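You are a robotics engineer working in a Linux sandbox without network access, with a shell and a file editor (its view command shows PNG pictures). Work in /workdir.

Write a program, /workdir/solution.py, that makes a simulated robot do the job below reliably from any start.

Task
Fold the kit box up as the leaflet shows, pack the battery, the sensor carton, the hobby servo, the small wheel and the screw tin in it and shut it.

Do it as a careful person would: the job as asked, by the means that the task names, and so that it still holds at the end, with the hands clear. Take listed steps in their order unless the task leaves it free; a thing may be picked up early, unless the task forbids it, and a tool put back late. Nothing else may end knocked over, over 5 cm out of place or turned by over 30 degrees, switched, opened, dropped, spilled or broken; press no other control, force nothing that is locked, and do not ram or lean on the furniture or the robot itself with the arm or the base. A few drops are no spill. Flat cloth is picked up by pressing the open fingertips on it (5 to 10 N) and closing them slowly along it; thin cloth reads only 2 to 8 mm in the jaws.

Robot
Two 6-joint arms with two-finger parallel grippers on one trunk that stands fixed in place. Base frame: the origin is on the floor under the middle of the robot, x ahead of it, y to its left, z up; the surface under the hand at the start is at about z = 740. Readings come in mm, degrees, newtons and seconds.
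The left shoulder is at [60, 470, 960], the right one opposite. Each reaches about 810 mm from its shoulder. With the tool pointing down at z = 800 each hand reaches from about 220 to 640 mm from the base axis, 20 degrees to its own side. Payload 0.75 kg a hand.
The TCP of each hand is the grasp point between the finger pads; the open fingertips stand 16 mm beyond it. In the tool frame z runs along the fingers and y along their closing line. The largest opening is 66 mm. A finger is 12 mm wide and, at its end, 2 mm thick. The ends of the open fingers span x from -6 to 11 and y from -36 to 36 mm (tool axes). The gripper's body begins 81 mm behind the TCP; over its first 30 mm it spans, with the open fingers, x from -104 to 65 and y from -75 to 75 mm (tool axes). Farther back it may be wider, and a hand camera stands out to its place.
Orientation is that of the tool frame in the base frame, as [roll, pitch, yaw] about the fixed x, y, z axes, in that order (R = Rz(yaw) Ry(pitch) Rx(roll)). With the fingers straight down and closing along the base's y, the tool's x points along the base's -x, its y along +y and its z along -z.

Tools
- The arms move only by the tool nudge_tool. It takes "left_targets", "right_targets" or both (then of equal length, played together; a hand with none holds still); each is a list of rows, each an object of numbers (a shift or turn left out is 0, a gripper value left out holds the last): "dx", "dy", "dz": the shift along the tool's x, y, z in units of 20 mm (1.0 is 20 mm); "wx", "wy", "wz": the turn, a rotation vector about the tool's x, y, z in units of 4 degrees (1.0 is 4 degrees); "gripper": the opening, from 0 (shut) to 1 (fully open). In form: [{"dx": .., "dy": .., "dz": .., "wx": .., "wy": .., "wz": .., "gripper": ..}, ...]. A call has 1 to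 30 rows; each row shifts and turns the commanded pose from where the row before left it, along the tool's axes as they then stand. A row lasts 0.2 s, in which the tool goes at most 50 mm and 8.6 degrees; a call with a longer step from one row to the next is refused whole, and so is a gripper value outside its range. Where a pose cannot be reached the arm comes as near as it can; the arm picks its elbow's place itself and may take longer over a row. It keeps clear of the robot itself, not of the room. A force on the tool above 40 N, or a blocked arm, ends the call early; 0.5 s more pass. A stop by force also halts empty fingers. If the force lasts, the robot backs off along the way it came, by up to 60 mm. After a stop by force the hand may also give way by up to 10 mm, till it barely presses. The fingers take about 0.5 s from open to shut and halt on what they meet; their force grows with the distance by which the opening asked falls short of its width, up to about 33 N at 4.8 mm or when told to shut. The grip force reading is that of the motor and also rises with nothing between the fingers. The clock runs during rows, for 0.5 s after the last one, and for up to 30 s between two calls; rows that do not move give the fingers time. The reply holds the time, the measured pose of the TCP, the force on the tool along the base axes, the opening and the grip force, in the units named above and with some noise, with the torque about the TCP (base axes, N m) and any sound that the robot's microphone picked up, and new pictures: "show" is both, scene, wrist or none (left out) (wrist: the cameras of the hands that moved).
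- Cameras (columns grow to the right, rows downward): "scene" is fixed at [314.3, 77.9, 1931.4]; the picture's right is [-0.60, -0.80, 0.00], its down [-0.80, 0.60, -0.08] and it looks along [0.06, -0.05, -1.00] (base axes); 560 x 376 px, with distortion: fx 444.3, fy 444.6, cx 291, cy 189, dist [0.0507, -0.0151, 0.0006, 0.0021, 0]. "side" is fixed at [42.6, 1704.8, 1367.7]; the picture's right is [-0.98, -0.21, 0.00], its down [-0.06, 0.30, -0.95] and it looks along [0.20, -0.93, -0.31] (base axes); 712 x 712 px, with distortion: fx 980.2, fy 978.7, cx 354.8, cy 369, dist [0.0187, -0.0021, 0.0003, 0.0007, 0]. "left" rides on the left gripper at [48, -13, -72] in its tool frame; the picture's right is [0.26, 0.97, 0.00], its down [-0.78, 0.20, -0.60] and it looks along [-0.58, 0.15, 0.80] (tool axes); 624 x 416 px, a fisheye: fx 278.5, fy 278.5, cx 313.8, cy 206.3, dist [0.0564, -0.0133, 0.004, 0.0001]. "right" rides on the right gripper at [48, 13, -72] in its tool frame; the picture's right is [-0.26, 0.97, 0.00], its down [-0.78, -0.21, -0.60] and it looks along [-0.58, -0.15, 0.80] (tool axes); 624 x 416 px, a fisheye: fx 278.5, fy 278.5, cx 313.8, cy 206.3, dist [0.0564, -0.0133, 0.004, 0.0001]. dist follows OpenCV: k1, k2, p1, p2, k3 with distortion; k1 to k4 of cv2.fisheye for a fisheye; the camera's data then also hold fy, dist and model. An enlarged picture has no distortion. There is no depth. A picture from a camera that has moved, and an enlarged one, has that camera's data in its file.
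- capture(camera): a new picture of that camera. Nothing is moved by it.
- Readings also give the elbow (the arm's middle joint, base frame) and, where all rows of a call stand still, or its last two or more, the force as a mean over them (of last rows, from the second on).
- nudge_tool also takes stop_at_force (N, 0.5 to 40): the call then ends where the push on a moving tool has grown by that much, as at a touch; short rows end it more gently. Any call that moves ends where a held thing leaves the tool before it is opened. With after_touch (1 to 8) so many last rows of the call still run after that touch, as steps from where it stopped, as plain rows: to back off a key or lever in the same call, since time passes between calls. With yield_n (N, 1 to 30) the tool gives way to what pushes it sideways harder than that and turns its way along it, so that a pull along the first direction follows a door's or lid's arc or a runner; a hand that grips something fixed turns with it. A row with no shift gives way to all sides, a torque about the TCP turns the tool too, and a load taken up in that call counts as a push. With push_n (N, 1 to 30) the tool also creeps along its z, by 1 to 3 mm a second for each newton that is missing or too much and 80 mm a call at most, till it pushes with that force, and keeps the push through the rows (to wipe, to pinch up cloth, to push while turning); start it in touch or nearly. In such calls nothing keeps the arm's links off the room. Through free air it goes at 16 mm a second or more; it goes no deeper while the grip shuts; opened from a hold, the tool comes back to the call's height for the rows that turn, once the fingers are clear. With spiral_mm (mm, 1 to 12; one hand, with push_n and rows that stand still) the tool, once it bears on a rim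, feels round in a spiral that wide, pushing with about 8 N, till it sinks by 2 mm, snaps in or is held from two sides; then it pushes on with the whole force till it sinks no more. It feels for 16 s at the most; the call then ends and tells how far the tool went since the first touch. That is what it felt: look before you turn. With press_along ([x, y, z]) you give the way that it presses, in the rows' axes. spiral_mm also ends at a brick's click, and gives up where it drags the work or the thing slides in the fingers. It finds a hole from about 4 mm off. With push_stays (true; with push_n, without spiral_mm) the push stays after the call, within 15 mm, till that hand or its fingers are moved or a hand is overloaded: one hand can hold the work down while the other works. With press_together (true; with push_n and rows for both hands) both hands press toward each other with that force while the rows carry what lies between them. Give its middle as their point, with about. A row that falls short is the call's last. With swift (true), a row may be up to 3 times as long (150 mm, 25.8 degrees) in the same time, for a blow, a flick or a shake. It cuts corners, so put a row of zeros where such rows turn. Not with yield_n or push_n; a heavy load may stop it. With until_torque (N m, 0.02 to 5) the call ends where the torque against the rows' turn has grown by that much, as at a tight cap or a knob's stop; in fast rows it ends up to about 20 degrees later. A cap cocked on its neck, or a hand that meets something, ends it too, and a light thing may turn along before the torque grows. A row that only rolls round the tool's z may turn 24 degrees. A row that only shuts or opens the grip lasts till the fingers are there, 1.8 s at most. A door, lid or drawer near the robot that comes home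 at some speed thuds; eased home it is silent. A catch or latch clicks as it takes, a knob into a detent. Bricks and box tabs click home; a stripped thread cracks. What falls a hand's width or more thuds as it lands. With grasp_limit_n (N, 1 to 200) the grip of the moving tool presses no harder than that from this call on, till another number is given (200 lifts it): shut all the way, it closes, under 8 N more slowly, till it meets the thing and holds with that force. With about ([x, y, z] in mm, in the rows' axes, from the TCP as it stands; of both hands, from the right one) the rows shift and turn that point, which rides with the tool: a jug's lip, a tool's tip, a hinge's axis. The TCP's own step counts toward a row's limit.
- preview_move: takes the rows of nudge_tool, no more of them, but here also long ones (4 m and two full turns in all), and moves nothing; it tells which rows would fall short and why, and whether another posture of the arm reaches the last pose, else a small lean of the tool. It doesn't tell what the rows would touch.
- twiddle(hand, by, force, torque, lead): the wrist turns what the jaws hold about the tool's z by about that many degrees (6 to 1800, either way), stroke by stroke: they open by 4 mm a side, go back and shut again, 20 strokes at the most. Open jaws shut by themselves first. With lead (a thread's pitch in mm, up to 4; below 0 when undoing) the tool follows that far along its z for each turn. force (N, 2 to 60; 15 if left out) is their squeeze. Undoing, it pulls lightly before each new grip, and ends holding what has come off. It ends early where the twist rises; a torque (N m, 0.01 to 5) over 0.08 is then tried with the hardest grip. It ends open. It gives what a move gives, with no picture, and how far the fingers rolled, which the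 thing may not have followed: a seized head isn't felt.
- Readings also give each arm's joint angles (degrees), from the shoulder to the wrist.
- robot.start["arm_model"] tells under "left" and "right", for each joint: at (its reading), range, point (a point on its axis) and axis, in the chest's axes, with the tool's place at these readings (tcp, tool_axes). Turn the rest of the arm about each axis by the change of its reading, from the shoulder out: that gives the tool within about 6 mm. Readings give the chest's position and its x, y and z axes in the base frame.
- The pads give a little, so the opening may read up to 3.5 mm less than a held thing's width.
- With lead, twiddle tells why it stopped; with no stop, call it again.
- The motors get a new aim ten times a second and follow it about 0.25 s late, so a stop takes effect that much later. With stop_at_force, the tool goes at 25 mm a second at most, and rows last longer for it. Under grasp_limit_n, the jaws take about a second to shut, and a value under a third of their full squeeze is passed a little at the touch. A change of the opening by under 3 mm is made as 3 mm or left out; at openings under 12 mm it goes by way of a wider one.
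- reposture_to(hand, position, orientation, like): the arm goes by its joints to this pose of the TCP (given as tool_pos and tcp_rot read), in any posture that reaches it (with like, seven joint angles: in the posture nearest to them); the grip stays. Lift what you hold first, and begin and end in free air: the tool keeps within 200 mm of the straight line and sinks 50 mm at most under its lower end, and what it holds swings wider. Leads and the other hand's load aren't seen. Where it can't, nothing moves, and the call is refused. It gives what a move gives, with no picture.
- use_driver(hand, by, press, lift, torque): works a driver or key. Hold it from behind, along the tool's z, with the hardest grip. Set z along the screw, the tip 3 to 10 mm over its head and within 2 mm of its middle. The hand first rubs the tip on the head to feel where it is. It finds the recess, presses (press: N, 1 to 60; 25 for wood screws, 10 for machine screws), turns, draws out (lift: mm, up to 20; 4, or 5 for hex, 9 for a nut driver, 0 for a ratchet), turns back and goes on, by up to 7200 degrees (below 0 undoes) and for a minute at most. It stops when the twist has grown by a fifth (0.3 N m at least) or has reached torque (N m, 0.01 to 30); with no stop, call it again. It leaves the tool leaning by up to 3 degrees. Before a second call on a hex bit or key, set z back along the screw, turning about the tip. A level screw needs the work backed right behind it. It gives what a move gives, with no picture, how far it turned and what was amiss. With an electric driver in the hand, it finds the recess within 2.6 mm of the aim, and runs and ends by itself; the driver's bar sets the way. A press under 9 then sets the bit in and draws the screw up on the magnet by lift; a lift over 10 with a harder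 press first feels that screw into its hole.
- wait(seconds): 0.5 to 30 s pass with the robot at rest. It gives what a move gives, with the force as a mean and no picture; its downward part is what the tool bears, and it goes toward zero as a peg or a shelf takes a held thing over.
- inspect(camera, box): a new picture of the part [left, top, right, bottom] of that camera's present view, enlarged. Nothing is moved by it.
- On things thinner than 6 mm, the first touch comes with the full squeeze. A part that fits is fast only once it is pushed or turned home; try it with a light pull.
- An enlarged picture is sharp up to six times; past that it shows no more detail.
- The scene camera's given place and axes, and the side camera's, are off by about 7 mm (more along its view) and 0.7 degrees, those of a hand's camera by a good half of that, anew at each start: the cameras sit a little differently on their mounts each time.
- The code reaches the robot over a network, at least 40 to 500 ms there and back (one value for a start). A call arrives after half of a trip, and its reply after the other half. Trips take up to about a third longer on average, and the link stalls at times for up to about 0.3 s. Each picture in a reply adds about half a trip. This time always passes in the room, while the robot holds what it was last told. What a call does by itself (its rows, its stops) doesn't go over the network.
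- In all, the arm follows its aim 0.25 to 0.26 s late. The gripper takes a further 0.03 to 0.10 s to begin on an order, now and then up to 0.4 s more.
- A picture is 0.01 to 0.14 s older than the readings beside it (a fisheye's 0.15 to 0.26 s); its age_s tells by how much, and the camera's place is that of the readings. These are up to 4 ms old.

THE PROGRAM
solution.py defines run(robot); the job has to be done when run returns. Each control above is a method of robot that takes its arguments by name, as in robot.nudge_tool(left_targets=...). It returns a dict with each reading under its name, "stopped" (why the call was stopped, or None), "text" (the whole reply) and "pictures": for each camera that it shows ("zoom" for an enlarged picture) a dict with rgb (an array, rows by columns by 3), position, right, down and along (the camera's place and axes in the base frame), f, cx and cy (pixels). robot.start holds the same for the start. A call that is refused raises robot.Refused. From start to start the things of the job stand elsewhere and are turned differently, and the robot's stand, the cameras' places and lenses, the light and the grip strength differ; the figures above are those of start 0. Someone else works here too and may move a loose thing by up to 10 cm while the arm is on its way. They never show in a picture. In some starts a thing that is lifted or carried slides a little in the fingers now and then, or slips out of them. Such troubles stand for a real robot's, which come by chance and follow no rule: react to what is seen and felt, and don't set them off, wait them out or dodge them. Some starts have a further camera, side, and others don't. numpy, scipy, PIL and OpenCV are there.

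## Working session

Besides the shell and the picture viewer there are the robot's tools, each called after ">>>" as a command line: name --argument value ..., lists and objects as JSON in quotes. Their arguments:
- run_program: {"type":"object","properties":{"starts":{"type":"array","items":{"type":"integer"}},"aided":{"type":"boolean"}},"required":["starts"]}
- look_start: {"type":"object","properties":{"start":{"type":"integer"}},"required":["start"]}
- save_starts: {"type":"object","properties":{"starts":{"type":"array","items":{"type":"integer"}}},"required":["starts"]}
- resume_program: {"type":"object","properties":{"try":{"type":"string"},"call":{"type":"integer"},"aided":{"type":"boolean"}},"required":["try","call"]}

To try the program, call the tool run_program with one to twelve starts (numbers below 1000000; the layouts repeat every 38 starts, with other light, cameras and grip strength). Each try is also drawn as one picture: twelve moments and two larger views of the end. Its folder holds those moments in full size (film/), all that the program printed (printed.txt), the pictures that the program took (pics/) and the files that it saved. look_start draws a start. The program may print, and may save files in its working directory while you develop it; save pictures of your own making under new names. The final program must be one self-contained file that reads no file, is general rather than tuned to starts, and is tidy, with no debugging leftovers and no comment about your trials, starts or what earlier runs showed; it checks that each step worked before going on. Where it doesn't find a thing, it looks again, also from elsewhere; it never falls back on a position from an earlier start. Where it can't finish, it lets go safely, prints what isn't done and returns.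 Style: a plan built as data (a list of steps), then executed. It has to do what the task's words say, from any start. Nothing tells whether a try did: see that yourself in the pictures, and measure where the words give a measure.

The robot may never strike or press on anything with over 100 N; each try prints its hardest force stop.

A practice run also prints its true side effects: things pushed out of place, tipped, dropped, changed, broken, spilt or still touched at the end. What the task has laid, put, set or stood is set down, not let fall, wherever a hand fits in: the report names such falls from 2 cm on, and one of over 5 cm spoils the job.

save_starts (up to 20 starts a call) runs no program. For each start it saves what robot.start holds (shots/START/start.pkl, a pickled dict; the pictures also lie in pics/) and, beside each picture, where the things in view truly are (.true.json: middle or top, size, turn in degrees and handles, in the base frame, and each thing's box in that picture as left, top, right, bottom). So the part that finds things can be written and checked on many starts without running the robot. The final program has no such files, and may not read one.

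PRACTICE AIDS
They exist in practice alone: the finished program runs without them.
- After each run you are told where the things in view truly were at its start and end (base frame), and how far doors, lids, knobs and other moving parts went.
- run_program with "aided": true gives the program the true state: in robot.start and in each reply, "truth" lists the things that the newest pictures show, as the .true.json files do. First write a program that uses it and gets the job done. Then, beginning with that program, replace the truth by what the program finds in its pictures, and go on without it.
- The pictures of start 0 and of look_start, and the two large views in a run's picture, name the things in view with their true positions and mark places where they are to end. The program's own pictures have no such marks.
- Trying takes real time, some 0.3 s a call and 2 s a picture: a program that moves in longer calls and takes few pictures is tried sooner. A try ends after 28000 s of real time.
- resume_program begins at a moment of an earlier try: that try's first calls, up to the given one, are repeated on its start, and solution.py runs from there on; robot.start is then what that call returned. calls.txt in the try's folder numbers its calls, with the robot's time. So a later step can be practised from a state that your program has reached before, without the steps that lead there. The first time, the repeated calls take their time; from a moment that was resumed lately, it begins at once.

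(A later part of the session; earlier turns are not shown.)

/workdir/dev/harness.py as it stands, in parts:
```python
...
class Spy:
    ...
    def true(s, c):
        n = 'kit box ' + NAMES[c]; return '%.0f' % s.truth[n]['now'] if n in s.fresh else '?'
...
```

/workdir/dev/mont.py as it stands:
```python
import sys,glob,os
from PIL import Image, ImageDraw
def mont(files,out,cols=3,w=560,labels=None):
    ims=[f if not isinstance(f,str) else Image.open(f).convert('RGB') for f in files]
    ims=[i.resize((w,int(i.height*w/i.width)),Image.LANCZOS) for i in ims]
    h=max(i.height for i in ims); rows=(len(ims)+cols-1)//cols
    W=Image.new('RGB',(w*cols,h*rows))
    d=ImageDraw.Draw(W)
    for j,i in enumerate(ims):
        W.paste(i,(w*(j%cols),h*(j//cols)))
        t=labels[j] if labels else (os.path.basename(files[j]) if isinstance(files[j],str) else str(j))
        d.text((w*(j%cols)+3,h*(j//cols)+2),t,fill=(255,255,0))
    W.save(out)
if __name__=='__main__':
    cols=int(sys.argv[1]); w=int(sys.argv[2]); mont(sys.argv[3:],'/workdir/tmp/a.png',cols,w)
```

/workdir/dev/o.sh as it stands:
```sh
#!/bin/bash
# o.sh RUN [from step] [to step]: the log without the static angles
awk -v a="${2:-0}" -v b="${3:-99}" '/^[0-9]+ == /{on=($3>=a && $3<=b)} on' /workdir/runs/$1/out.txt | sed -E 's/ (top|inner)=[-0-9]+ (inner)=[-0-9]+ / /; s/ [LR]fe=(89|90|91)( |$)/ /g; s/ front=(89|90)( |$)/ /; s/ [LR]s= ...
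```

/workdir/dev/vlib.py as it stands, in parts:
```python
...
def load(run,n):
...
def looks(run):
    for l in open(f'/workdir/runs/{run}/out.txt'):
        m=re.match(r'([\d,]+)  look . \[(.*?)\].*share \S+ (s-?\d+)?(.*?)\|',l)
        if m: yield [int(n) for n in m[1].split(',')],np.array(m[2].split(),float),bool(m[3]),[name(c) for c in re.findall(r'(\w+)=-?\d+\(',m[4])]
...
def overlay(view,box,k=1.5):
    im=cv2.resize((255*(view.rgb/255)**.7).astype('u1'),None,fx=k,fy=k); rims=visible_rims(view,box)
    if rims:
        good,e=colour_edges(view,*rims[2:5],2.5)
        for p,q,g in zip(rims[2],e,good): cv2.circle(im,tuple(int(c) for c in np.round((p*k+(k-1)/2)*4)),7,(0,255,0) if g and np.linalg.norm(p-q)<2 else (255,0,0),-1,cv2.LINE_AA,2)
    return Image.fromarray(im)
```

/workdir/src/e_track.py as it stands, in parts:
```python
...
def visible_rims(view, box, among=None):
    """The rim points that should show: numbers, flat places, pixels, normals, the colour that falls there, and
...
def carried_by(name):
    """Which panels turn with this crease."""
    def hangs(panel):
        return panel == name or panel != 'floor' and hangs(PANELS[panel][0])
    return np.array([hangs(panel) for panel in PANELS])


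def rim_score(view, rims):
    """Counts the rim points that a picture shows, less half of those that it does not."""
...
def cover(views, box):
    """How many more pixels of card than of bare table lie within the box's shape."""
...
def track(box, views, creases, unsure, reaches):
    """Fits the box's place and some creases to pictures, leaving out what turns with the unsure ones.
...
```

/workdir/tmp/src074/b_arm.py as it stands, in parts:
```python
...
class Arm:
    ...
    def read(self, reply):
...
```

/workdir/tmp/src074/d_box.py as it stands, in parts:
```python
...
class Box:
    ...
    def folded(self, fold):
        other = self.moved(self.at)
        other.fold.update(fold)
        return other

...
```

```bash
cd /workdir; export OMP_NUM_THREADS=1; dev/o.sh 076_start8 3 5 | cut -c1-200 | tail -12; cat > tmp/ear.py <<'E'
exec(open('/workdir/dev/vlib.py').read())
ims=[]
for run,n in [a.split(':') for a in sys.argv[1:]]:
    (ns,at,_,cs),=[l for l in looks(run) if int(n) in l[0]]
    L=[load(run,k) for k in ns]; box,_,T,true=L[-1]; views=[l[1] for l in L]; c=cs[0]
    print(track(box,views,cs,[c],(24,14,8,4,2.5)))
    among=carried_by(c); print(run,n,'true',true.get(c))
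    print(*['%d:%d/%d'%(a,sum(rim_score(v,visible_rims(v,box.folded({c:a}),among)) for v in views),cover(views,box.folded({c:a}))/100) for a in np.arange(-72,116,5.)])
    ims+=[overlay(v,box.folded({c:true[c]})) for v in views]
mont(ims,'/workdir/tmp/a.png',2,936)
E
python3 tmp/ear.py 076_start8:56 076_start10:72
```

```text
46 miss [0.1 0.7 -0.3] l [116 -50 46] F[-3 2 -2] w66 | r [-31 49 3] F[1 2 26] w0
47,48 look l [398.7 49.8 179.9] err [-3.3 3.8 -0.1] share 0.93/2 s58 Rs=24(24) | Rs=24 Ls=94 Lbe=-40
50 miss [2. -0.7 -0.9] l [28 -51 23] F[8 -6 21] w66 | r [-31 49 3] F[-3 1 28] w0
51 miss [0.6 -0.8 -3.2] l [26 -51 19] F[6 -3 17] w66 | r [-31 49 3] F[-3 1 28] w0
54,55 look l [399.3 50.3 179.8] err [-3.7 4.3 -0.2] share 0.94/2 s122 Rs=95(94) Rfe=-42(-40) Rbe=-39(-40) | Rs=94 Rfe=-40 Rbe=-40 Ls=94 Lbe=-40
55 == 4 fold in the near front ear t=189
56,57 look l [399. 49.4 179.7] err [-4. 3.4 -0.3] share 0.92/4 s4 Rfe=97(-40) Rs=95(94) | Rs=94 Rfe=-40 Rbe=-40 Ls=94 Lfe=-40 Lbe=-40
57 == 5 fold in the far front ear t=193
58,59 look l [399.5 49.2 179.7] err [-3.5 3.2 -0.3] share 0.78/20 s16 Lfe=-41(-40) Ls=94(94) | Rs=94 Rfe=-40 Rbe=-40 Ls=94 Lfe=-40 Lbe=-40
60 miss [3.5 1.7 -1.2] l [35 -151 178] F[-2 2 -1] w66 | r [4 57 3] F[3 5 27] w0
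62 miss [-4.4 -1.5 1.7] l [-40 -69 17] F[3 -3 1] w30 | r [4 57 3] F[-1 2 25] w0
65,66 look l [398.7 49.7 179.6] err [-3.3 4.7 0.6] share 0.77/4 s22 Lfe=90(88) Ls=86(85) | Rs=94 Rfe=-40 Rbe=-40 Ls=85 Lfe=88 Lbe=-40
[0.9 0.9]
076_start8 56 true -39.6
-72:-10/851 -67:-12/853 -62:-5/855 -57:-5/858 -52:-4/862 -47:1/865 -42:0/866 -37:-1/866 -32:-3/866 -27:-8/863 -22:-9/861 -17:-10/859 -12:-10/858 -7:-6/857 -2:4/861 3:0/864 8:-3/866 13:-5/867 18:0/866 23:-5/866 28:-10/866 33:-10/866 38:-19/866 43:-19/866 48:-19/866 53:-15/866 58:-17/866 63:-17/866 68:-15/866 73:-17/866 78:-17/866 83:-19/866 88:-13/866 93:3/866 98:4/866 103:-8/866 108:-16/866 113:-18/866
[0.9 0.8]
076_start10 72 true -39.9
-72:-10/538 -67:-8/542 -62:-8/545 -57:0/548 -52:6/551 -47:15/553 -42:24/554 -37:15/551 -32:-1/546 -27:-6/541 -22:-8/536 -17:-11/532 -12:-9/530 -7:-6/527 -2:3/526 3:-9/528 8:-7/530 13:-11/530 18:1/530 23:0/530 28:0/529 33:0/529 38:-10/529 43:-11/529 48:-11/529 53:-11/529 58:-10/529 63:-10/529 68:-10/529 73:-11/529 78:-10/529 83:-9/529 88:-10/529 93:2/529 98:0/529 103:-8/529 108:-10/529 113:-10/529
```

View /workdir/tmp/a.png

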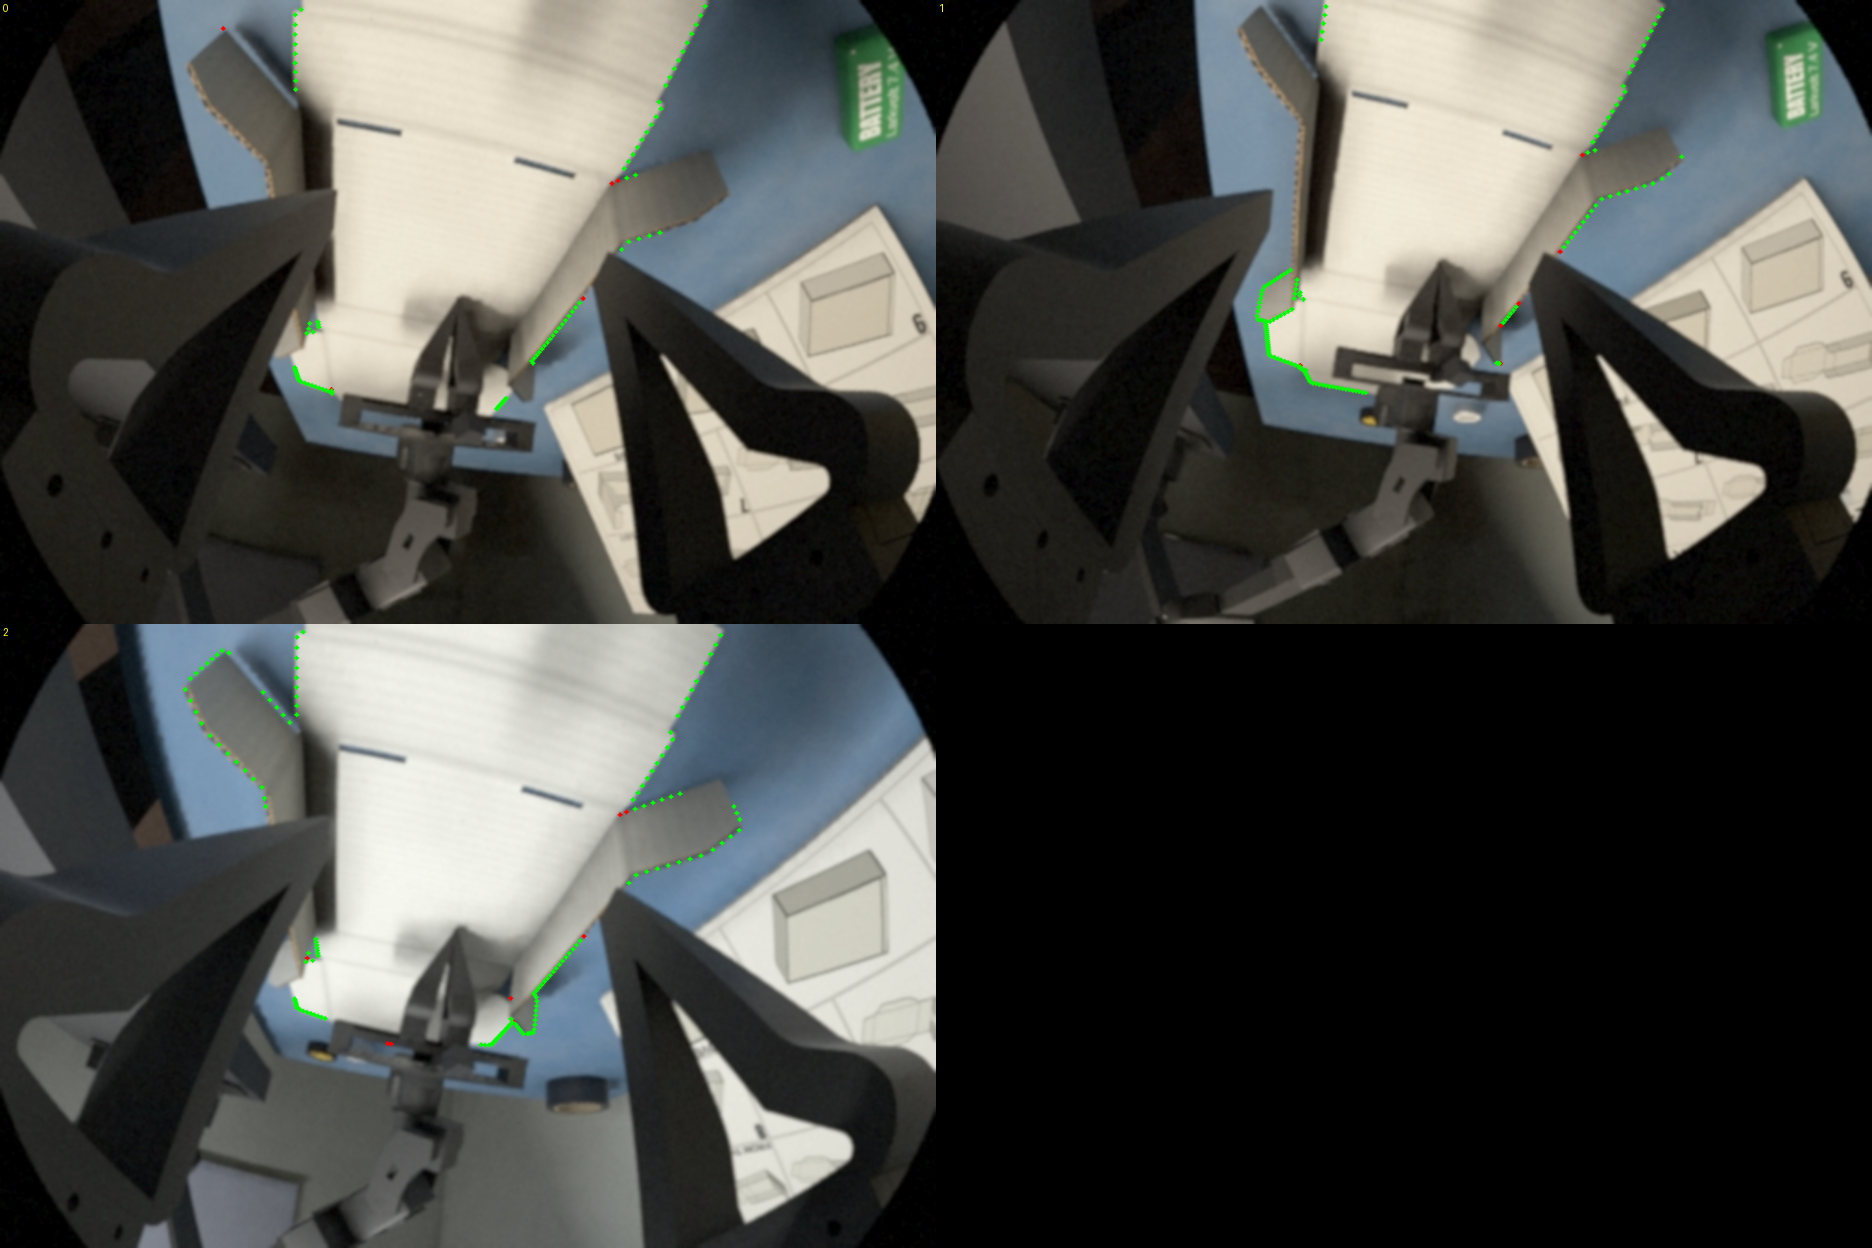

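```bash
cd /workdir && wc -l src/*.py && cat dev/build.sh
```

```text
    62 src/a_geom.py
   287 src/b_arm.py
   193 src/c_cam.py
   209 src/d_box.py
   196 src/e_track.py
   131 src/f_items.py
   303 src/g_paths.py
   753 src/h_job.py
  2134 total
#!/bin/bash
# usage: build.sh [RESUME ck path or -] [LAST step] [extra files]   (dev build);  build.sh final
cd /workdir
if [ "$1" = final ]; then cat src/[a-h]_*.py > solution.py
else r=${1:--}; { cat src/[a-h]_*.py dev/harness.py "${@:3}"; [ "$r" = - ] && echo "RESUME = None" || echo "RESUME = '$r'"; echo "LAST = ${2:-99}"; } > solution.py; fi
python3 -m py_compile solution.py
```

```bash
cd /workdir && cat src/a_geom.py src/b_arm.py
```

```text
import re

import cv2
import numpy as np
from scipy.optimize import least_squares
from scipy.spatial import ConvexHull
from scipy.spatial.transform import Rotation

TABLE = 740.0
X, Y, Z = np.eye(3)


class Failed(Exception):
    """A step did not work and could not be put right."""


def vec(*a):
    return np.array(a, float)


def unit(v):
    v = np.asarray(v, float)
    return v / (np.linalg.norm(v, axis=-1, keepdims=True) + 1e-12)


def rot(w):
    """Rotation matrix of a rotation vector in degrees."""
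    return cv2.Rodrigues(np.radians(np.asarray(w, float)))[0]


def rotvec(R):
    return Rotation.from_matrix(R).as_rotvec(degrees=True)


def nearest_rotation(A):
    u, _, v = np.linalg.svd(np.asarray(A, float))
    return u @ v


def sind(a):
    return np.sin(np.radians(a))


def cosd(a):
    return np.cos(np.radians(a))


def wrap(a, period=360.0):
    return (a + period / 2) % period - period / 2


def lattice(*axes):
    """All points with these coordinates."""
    return np.stack(np.meshgrid(*axes, indexing='ij'), -1).reshape(-1, len(axes)).astype(float)


def aim(fingers, camera):
    """Tool axes with the fingers along one direction and the camera on the side of another."""
    z = unit(fingers)
    x = unit(camera - np.dot(camera, z) * z)
    return np.column_stack([x, np.cross(z, x), z])


# ---------------------------------------------------------------- the arms

JOINTS = [0, 1, 3, 4, 5, 6]
TIP = vec(3.3, 0, 16.5)                        # middle of the shut fingertips, tool axes
OPENING = 66.0
LINK_KG = vec(.8, .35, .4, .12, .65)
SAG = vec(0, .155, .125, .5, .3, 0)            # degrees that a joint gives per N m of weight
BAND = vec(.08, .08, .25, .14, .2, .14)        # degrees that a joint trails its aim ...
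BAND_LOAD = vec(0, .09, .055, 0, 0, 0)         # ... and more per N m that it bears
GIVE = vec(.78, .18, .23, .65, .3, 3.)         # degrees per N m of push
WRIST = vec(3.4, 0, 216.2)                     # from the wrist to the fingertips, tool axes
STRETCH = 592.0                                # the wrist's farthest easy distance from the shoulder
FINGER = np.vstack([lattice(np.linspace(-5 - .35 * h, 5 + .3 * h, 2 + h // 14), np.linspace(0, 3 + .42 * h, 2 + h // 30), (-h,))
                    for h in (0, 15, 32, 50)])
PALM = np.vstack([lattice((-38, 28), range(-75, 76, 25), (-88, -120)), lattice((62,), (-26, 26), (-84, -114)),
                  lattice((-118, -90, -62), (-22, 22), (-108, -132, -156)),
                  lattice((-42, 30), (-30, 30), (-160, -200, -240))])
BERTH = 15.0                                   # what a hand keeps from the furniture where it has a choice


def solid(corners):
    """The planes of the faces of the convex body between some corners and the table."""
    return ConvexHull(np.vstack([corners, corners * (1, 1, 0) + Z * (TABLE - 50)])).equations


def gap(solids, P):
    """About how far points lie outside some solids."""
    return np.min([np.full(P.shape[:-1], 1e3)] + [(P @ faces[:, :3].T + faces[:, 3]).max(-1) for faces in solids], 0)


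def room(solids, p, R, opening):
    """How far a hand keeps from some solids."""
    finger = FINGER + Y * opening / 2
    return gap(solids, p + np.vstack([PALM, finger, finger * (1, -1, 1)]) @ R.T).min()


BODY = solid(lattice((-300, 175), (-700, 700), (836,)))      # the part of the robot's trunk that a hand may come near


class Way:
    """A point of a path: fingertip place, tool axes, opening (mm) and push (N)."""

    def __init__(self, p, R, grip=None, push=(0, 0, 0), step=None, dwell=0):
        self.p, self.R, self.grip, self.push = np.array(p, float), R, grip, np.array(push, float)
        self.step, self.dwell = step, dwell


class Arm:
    """Kinematics of one arm, as the motors read it and as calibrated against the blank."""

    def __init__(self, name, start):
        self.name = name
        self.side = 1 if name == 'left' else -1
        model = start['arm_model'][name]
        chest, axes = np.array(start['chest position']), np.array(start['chest axes']).T
        self.home = np.array(model['at'])[JOINTS]
        self.limits = np.array(model['range'])[JOINTS]
        self.points = np.array(model['point'])[JOINTS] @ axes.T + chest
        self.axes = unit(np.array(model['axis'])[JOINTS] @ axes.T)
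        self.tool = axes @ nearest_rotation(np.array(model['tool_axes']).T)
        self.tip0 = axes @ model['tcp'] + chest + self.tool @ TIP
        self.forget()
        self.read(start)
        self.aimed = self.q + self.lead(self.q, np.zeros(6))
        self.trend = np.zeros(6)
        self.push = np.zeros(3)
        self.grip = self.width
        self.goal = self.pose()
        self.furniture = [BODY]

    def forget(self):
        """Drops the calibration."""
        self.offset, self.droop, self.shift = np.zeros(6), np.zeros(6), np.zeros(3)
        self.mount, self.nudge = np.zeros(6), np.zeros(3)

    def chain(self, q):
        """Fingertip, tool axes, and a point and the direction of each joint's axis."""
        R, t, P, A = np.eye(3), np.zeros(3), np.empty((6, 3)), np.empty((6, 3))
        for i in range(6):
            P[i], A[i] = R @ self.points[i] + t, R @ self.axes[i]
            D = rot(A[i] * (q[i] - self.home[i]))
            R, t = D @ R, D @ (t - P[i]) + P[i]
        return R @ self.tip0 + t, R @ self.tool, P, A

    def weight(self, q):
        """Torque of the arm's own weight on each joint, N m."""
        p, R, P, A = self.chain(q)
        mids = np.vstack([(P[1:5] + P[2:6]) / 2, p + R @ vec(-18, 0, -116)])
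        borne = np.triu(np.ones((6, 5)), -1) * LINK_KG * 9.81e-3
        arm = (borne[:, :, None] * (mids[None] - P[:, None])).sum(1)
        return A[:, 1] * arm[:, 0] - A[:, 0] * arm[:, 1]

    def fk(self, q, true=True):
        if not true:
            return self.chain(q)[:2]
        p, R = self.chain(q + self.offset + self.droop * self.weight(q))[:2]
        return p + self.shift + self.nudge, R

    def ik(self, p, R, q, true=True):
        """Joint angles for a pose, found from q on; None if it is out of reach."""
        q = np.array(q, float)
        for _ in range(25):
            p0, R0 = self.fk(q, true)
            miss = np.r_[p - p0, np.radians(rotvec(R @ R0.T)) * 200]
            if np.abs(miss).max() < .03:
                return q
            tip, _, P, A = self.chain(q)
            J = np.r_[np.cross(A, tip - P).T, A.T * 200]
            step = np.degrees(J.T @ np.linalg.solve(J @ J.T + np.eye(6), miss))
            q += step * min(1, 25 / np.abs(step).max())
        return None

    def lead(self, q, trend, push=np.zeros(3)):
        """How far the aim must lie beyond q to make up for weight, friction and a push."""
        load = self.weight(q)
        tip, _, P, A = self.chain(q)
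        torque = np.cross(A, tip - P) @ push / 1000
        return -SAG * load + (BAND + BAND_LOAD * np.abs(load)) * trend + GIVE * torque

    def read(self, reply):
        R = Rotation.from_euler('xyz', reply[self.name + '_tcp_rot'], degrees=True).as_matrix()
        self.reading = np.array(reply[self.name + '_tool_pos'], float), R
        q = np.array(reply[self.name + '_joint angles'])[JOINTS]
        fine = self.ik(self.reading[0] + R @ TIP, R, q, true=False)
        self.q = fine if fine is not None and np.abs(fine - q).max() < 1.5 else q
        self.width = reply[self.name + '_gripper_width']
        self.force = np.array(reply.get(self.name + '_mean force', reply[self.name + '_force']), float)

    def pose(self):
        return self.fk(self.q)

    def tip(self):
        return self.pose()[0]

    def stations(self, ways, step, berth=-3.):
        """Cuts a path into rows: joint angles, opening and push for each."""
        (p0, R0), q, grip, push = self.pose(), self.q, self.grip, self.push
        out, berth = [], min(berth, room(self.furniture, p0, R0, OPENING) - 3)
        for way in ways:
            turn = rotvec(way.R @ R0.T)
            stride = way.step or step
            n = int(np.ceil(max(np.linalg.norm(way.p - p0) / stride,
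                                np.linalg.norm(turn) / min(6.5, stride * .6), 1e-3)))
            grip = grip if way.grip is None else way.grip
            for t in np.arange(1, n + 1) / n:
                p, R = p0 + t * (way.p - p0), rot(turn * t) @ R0
                if room(self.furniture, p, R, grip) < berth:
                    raise Failed('the %s hand has no room on its way to %s' % (self.name, np.round(way.p)))
                nxt = self.ik(p, R, q)
                if nxt is None or not self.allowed(nxt) or np.abs(nxt - q).max() > 30:
                    raise Failed('the %s arm cannot reach %s' % (self.name, np.round(way.p)))
                q = nxt
                out.append((q, grip, push + t * (way.push - push)))
            out += [out[-1]] * way.dwell
            p0, R0, push = way.p, way.R, way.push
        return out

    def fits(self, ways, berth=-3.):
        try:
            return bool(self.stations(ways, 25, berth))
        except Failed:
            return False

    def easy(self, p, R):
        """Whether a pose is well within reach."""
        wrist = p - R @ WRIST - self.points[1]
        far = np.linalg.norm(wrist)
        return far < STRETCH and np.degrees(np.arccos(wrist[2] / far) - np.arccos(far / 606)) < 75

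    def eased(self, way):
        """The way itself, or with the hand leaning: toward the shoulder if it is far, off the trunk if it is near."""
        axis = Y if way.p[0] < 330 and self.easy(way.p, way.R) else np.cross(Z, self.inward(way.p))
        for angle in range(0, 50, 3):
            R = rot(axis * angle) @ way.R
            if self.easy(way.p, R) and room([BODY], way.p, R, way.grip or 0) > 12:
                break
        return Way(way.p, R, way.grip, way.push, way.step, way.dwell)

    def inward(self, p):
        """The level direction from a place to the shoulder."""
        return unit(vec(*self.points[1, :2] - p[:2], 0))

    def span(self, p):
        return np.linalg.norm(p[..., :2] - self.points[1, :2], axis=-1)

    def heading(self, p, R):
        """The compass angle of the hand's camera, counted on from the shoulder's side as the wrist turns."""
        inward = np.degrees(np.arctan2(*(p - self.points[1])[1::-1])) + 180
        return inward + wrap(np.degrees(np.arctan2(R[1, 0], R[0, 0])) - inward)

    def route(self, way, height):
        """Ways up, across at a height above the table and down to a way, as the wrist and the furniture allow."""
        p, R = self.pose()
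        top = max(TABLE + height, min(p[2], way.p[2]))
        up = [Way(p + Z, R, step=.5)] if self.push.any() else []
        up += [self.eased(Way(vec(*p[:2], top), R))] if p[2] < top - 8 else []
        down = [self.eased(Way(vec(*way.p[:2], top), way.R, way.grip))] if way.p[2] < top - 8 else []
        ends, middle = [vec(min(x, 400), y, top) for x, y, _ in (p, way.p)], vec(*(p + way.p)[:2] / 2, top)
        turning, back = (self.eased(Way(a, aim(-Z, self.points[1] - a))) for a in (middle, np.mean(ends, 0)))
        leave, enter = self.eased(Way(ends[0], R)), self.eased(Way(ends[1], way.R, way.grip))
        for berth in (min(BERTH, room(self.furniture, way.p, way.R, OPENING) - 3), -3):
            for via in ([], [turning], [leave, enter], [leave, back, enter]):
                if self.fits(up + via + down + [way], berth):
                    return up + via + down + [way]
        return up + down + [way]

    def allowed(self, q):
        return bool(np.all(q > self.limits[:, 0] + 3) and np.all(q < self.limits[:, 1] - 3))

    def row_to(self, aimed, grip):
        """The row that takes the commanded pose to these joint angles, or as far as a row goes."""
        (p0, R0), (p1, R1) = self.fk(self.aimed, False), self.fk(aimed, False)
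        shift, turn = R0.T @ (p1 - R1 @ TIP - p0 + R0 @ TIP), rotvec(R0.T @ R1)
        over = max(np.linalg.norm(shift) / 49, np.linalg.norm(turn) / 8.4)
        if over > 1:
            return self.row_to(self.aimed + (aimed - self.aimed) * .95 / over, grip)
        self.aimed, self.grip = aimed, grip
        values = np.r_[shift / 20, turn / 4, np.clip(grip / OPENING, 0, 1)]
        return dict(zip(('dx', 'dy', 'dz', 'wx', 'wy', 'wz', 'gripper'), map(float, values)))


class Hands:
    """Moves the two arms along paths of their true fingertips."""

    def __init__(self, robot):
        self.robot = robot
        self.left, self.right = Arm('left', robot.start), Arm('right', robot.start)
        self.arms = self.left, self.right
        self.reply, self.clicks = robot.start, 0

    def call(self, tool, **args):
        reply = getattr(self.robot, tool)(**args)
        if 'left_tool_pos' in reply:
            self.reply = reply
            self.clicks += str(reply.get('heard')).count('click')
            for arm in self.arms:
                arm.read(reply)
        return reply

    def play(self, tracks, laden=False, **options):
        """Plays lists of stations. Card that slips from the fingers ends a call, but not the path."""
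        n, first = max(map(len, tracks.values())), 0
        while first < n:
            rows = {}
            for arm, track in tracks.items():
                rows[arm.name + '_targets'], last = [], arm.q if not first else track[min(first, len(track)) - 1][0]
                for i in range(first, min(n, first + 30)):
                    q, grip, arm.push = track[min(i, len(track) - 1)]
                    arm.trend, last = np.clip(arm.trend + (q - last) / .1, -1, 1), q
                    rows[arm.name + '_targets'].append(arm.row_to(q + arm.lead(q, arm.trend, arm.push), grip))
            extra = {k: v for k, v in options.items() if k != 'show' or first + 30 >= n}
            reply = self.call('nudge_tool', **rows, **extra)
            stop = reply['stopped'] or any('out of reach' in key for key in reply) and 'a hand fell short of its way'
            if stop:
                for arm in tracks:
                    arm.trend, arm.push = np.zeros(6), np.zeros(3)
                    arm.aimed = arm.q + arm.lead(arm.q, arm.trend)
                slip = re.search(r'row (\d+).*left the tool', stop)
                if laden or not slip:
                    raise Failed(stop)
            first += max(1, int(slip[1]) - 1) if stop else 30

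    def move(self, paths, step=35, brace=None, **options):
        """paths: for each arm a Way or a list of them; step: mm a row; brace: a hand that pushes against them."""
        paths = {arm: ways if isinstance(ways, list) else [ways] for arm, ways in paths.items()}
        tracks = {arm: arm.stations(ways, step) for arm, ways in paths.items()}
        if brace:
            track, = tracks.values()
            tracks[brace] = [(brace.q, brace.grip, vec(*-.6 * push[:2], brace.push[2])) for _, _, push in track]
        for arm, ways in paths.items():
            arm.goal = ways[-1].p, ways[-1].R
        self.play(tracks, **options)

    def swing(self, arm, p, R, like):
        """Goes by the joints to a pose in the posture near 'like'; the commanded pose is then exactly known."""
        q = arm.ik(p, R, like)
        if q is None or not arm.allowed(q):
            raise Failed('the %s arm cannot reach %s' % (arm.name, np.round(p)))
        arm.trend, arm.push = np.sign(q - arm.q), np.zeros(3)
        aimed = q + arm.lead(q, arm.trend)
        tip, axes = arm.fk(aimed, False)
        self.call('reposture_to', hand=arm.name, position=list(map(float, tip - axes @ TIP)),
                  orientation=list(map(float, Rotation.from_matrix(axes).as_euler('xyz', degrees=True))),
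                  like=list(map(float, np.insert(aimed, 2, 0))))
        arm.aimed, arm.goal = aimed, (np.array(p, float), R)
```

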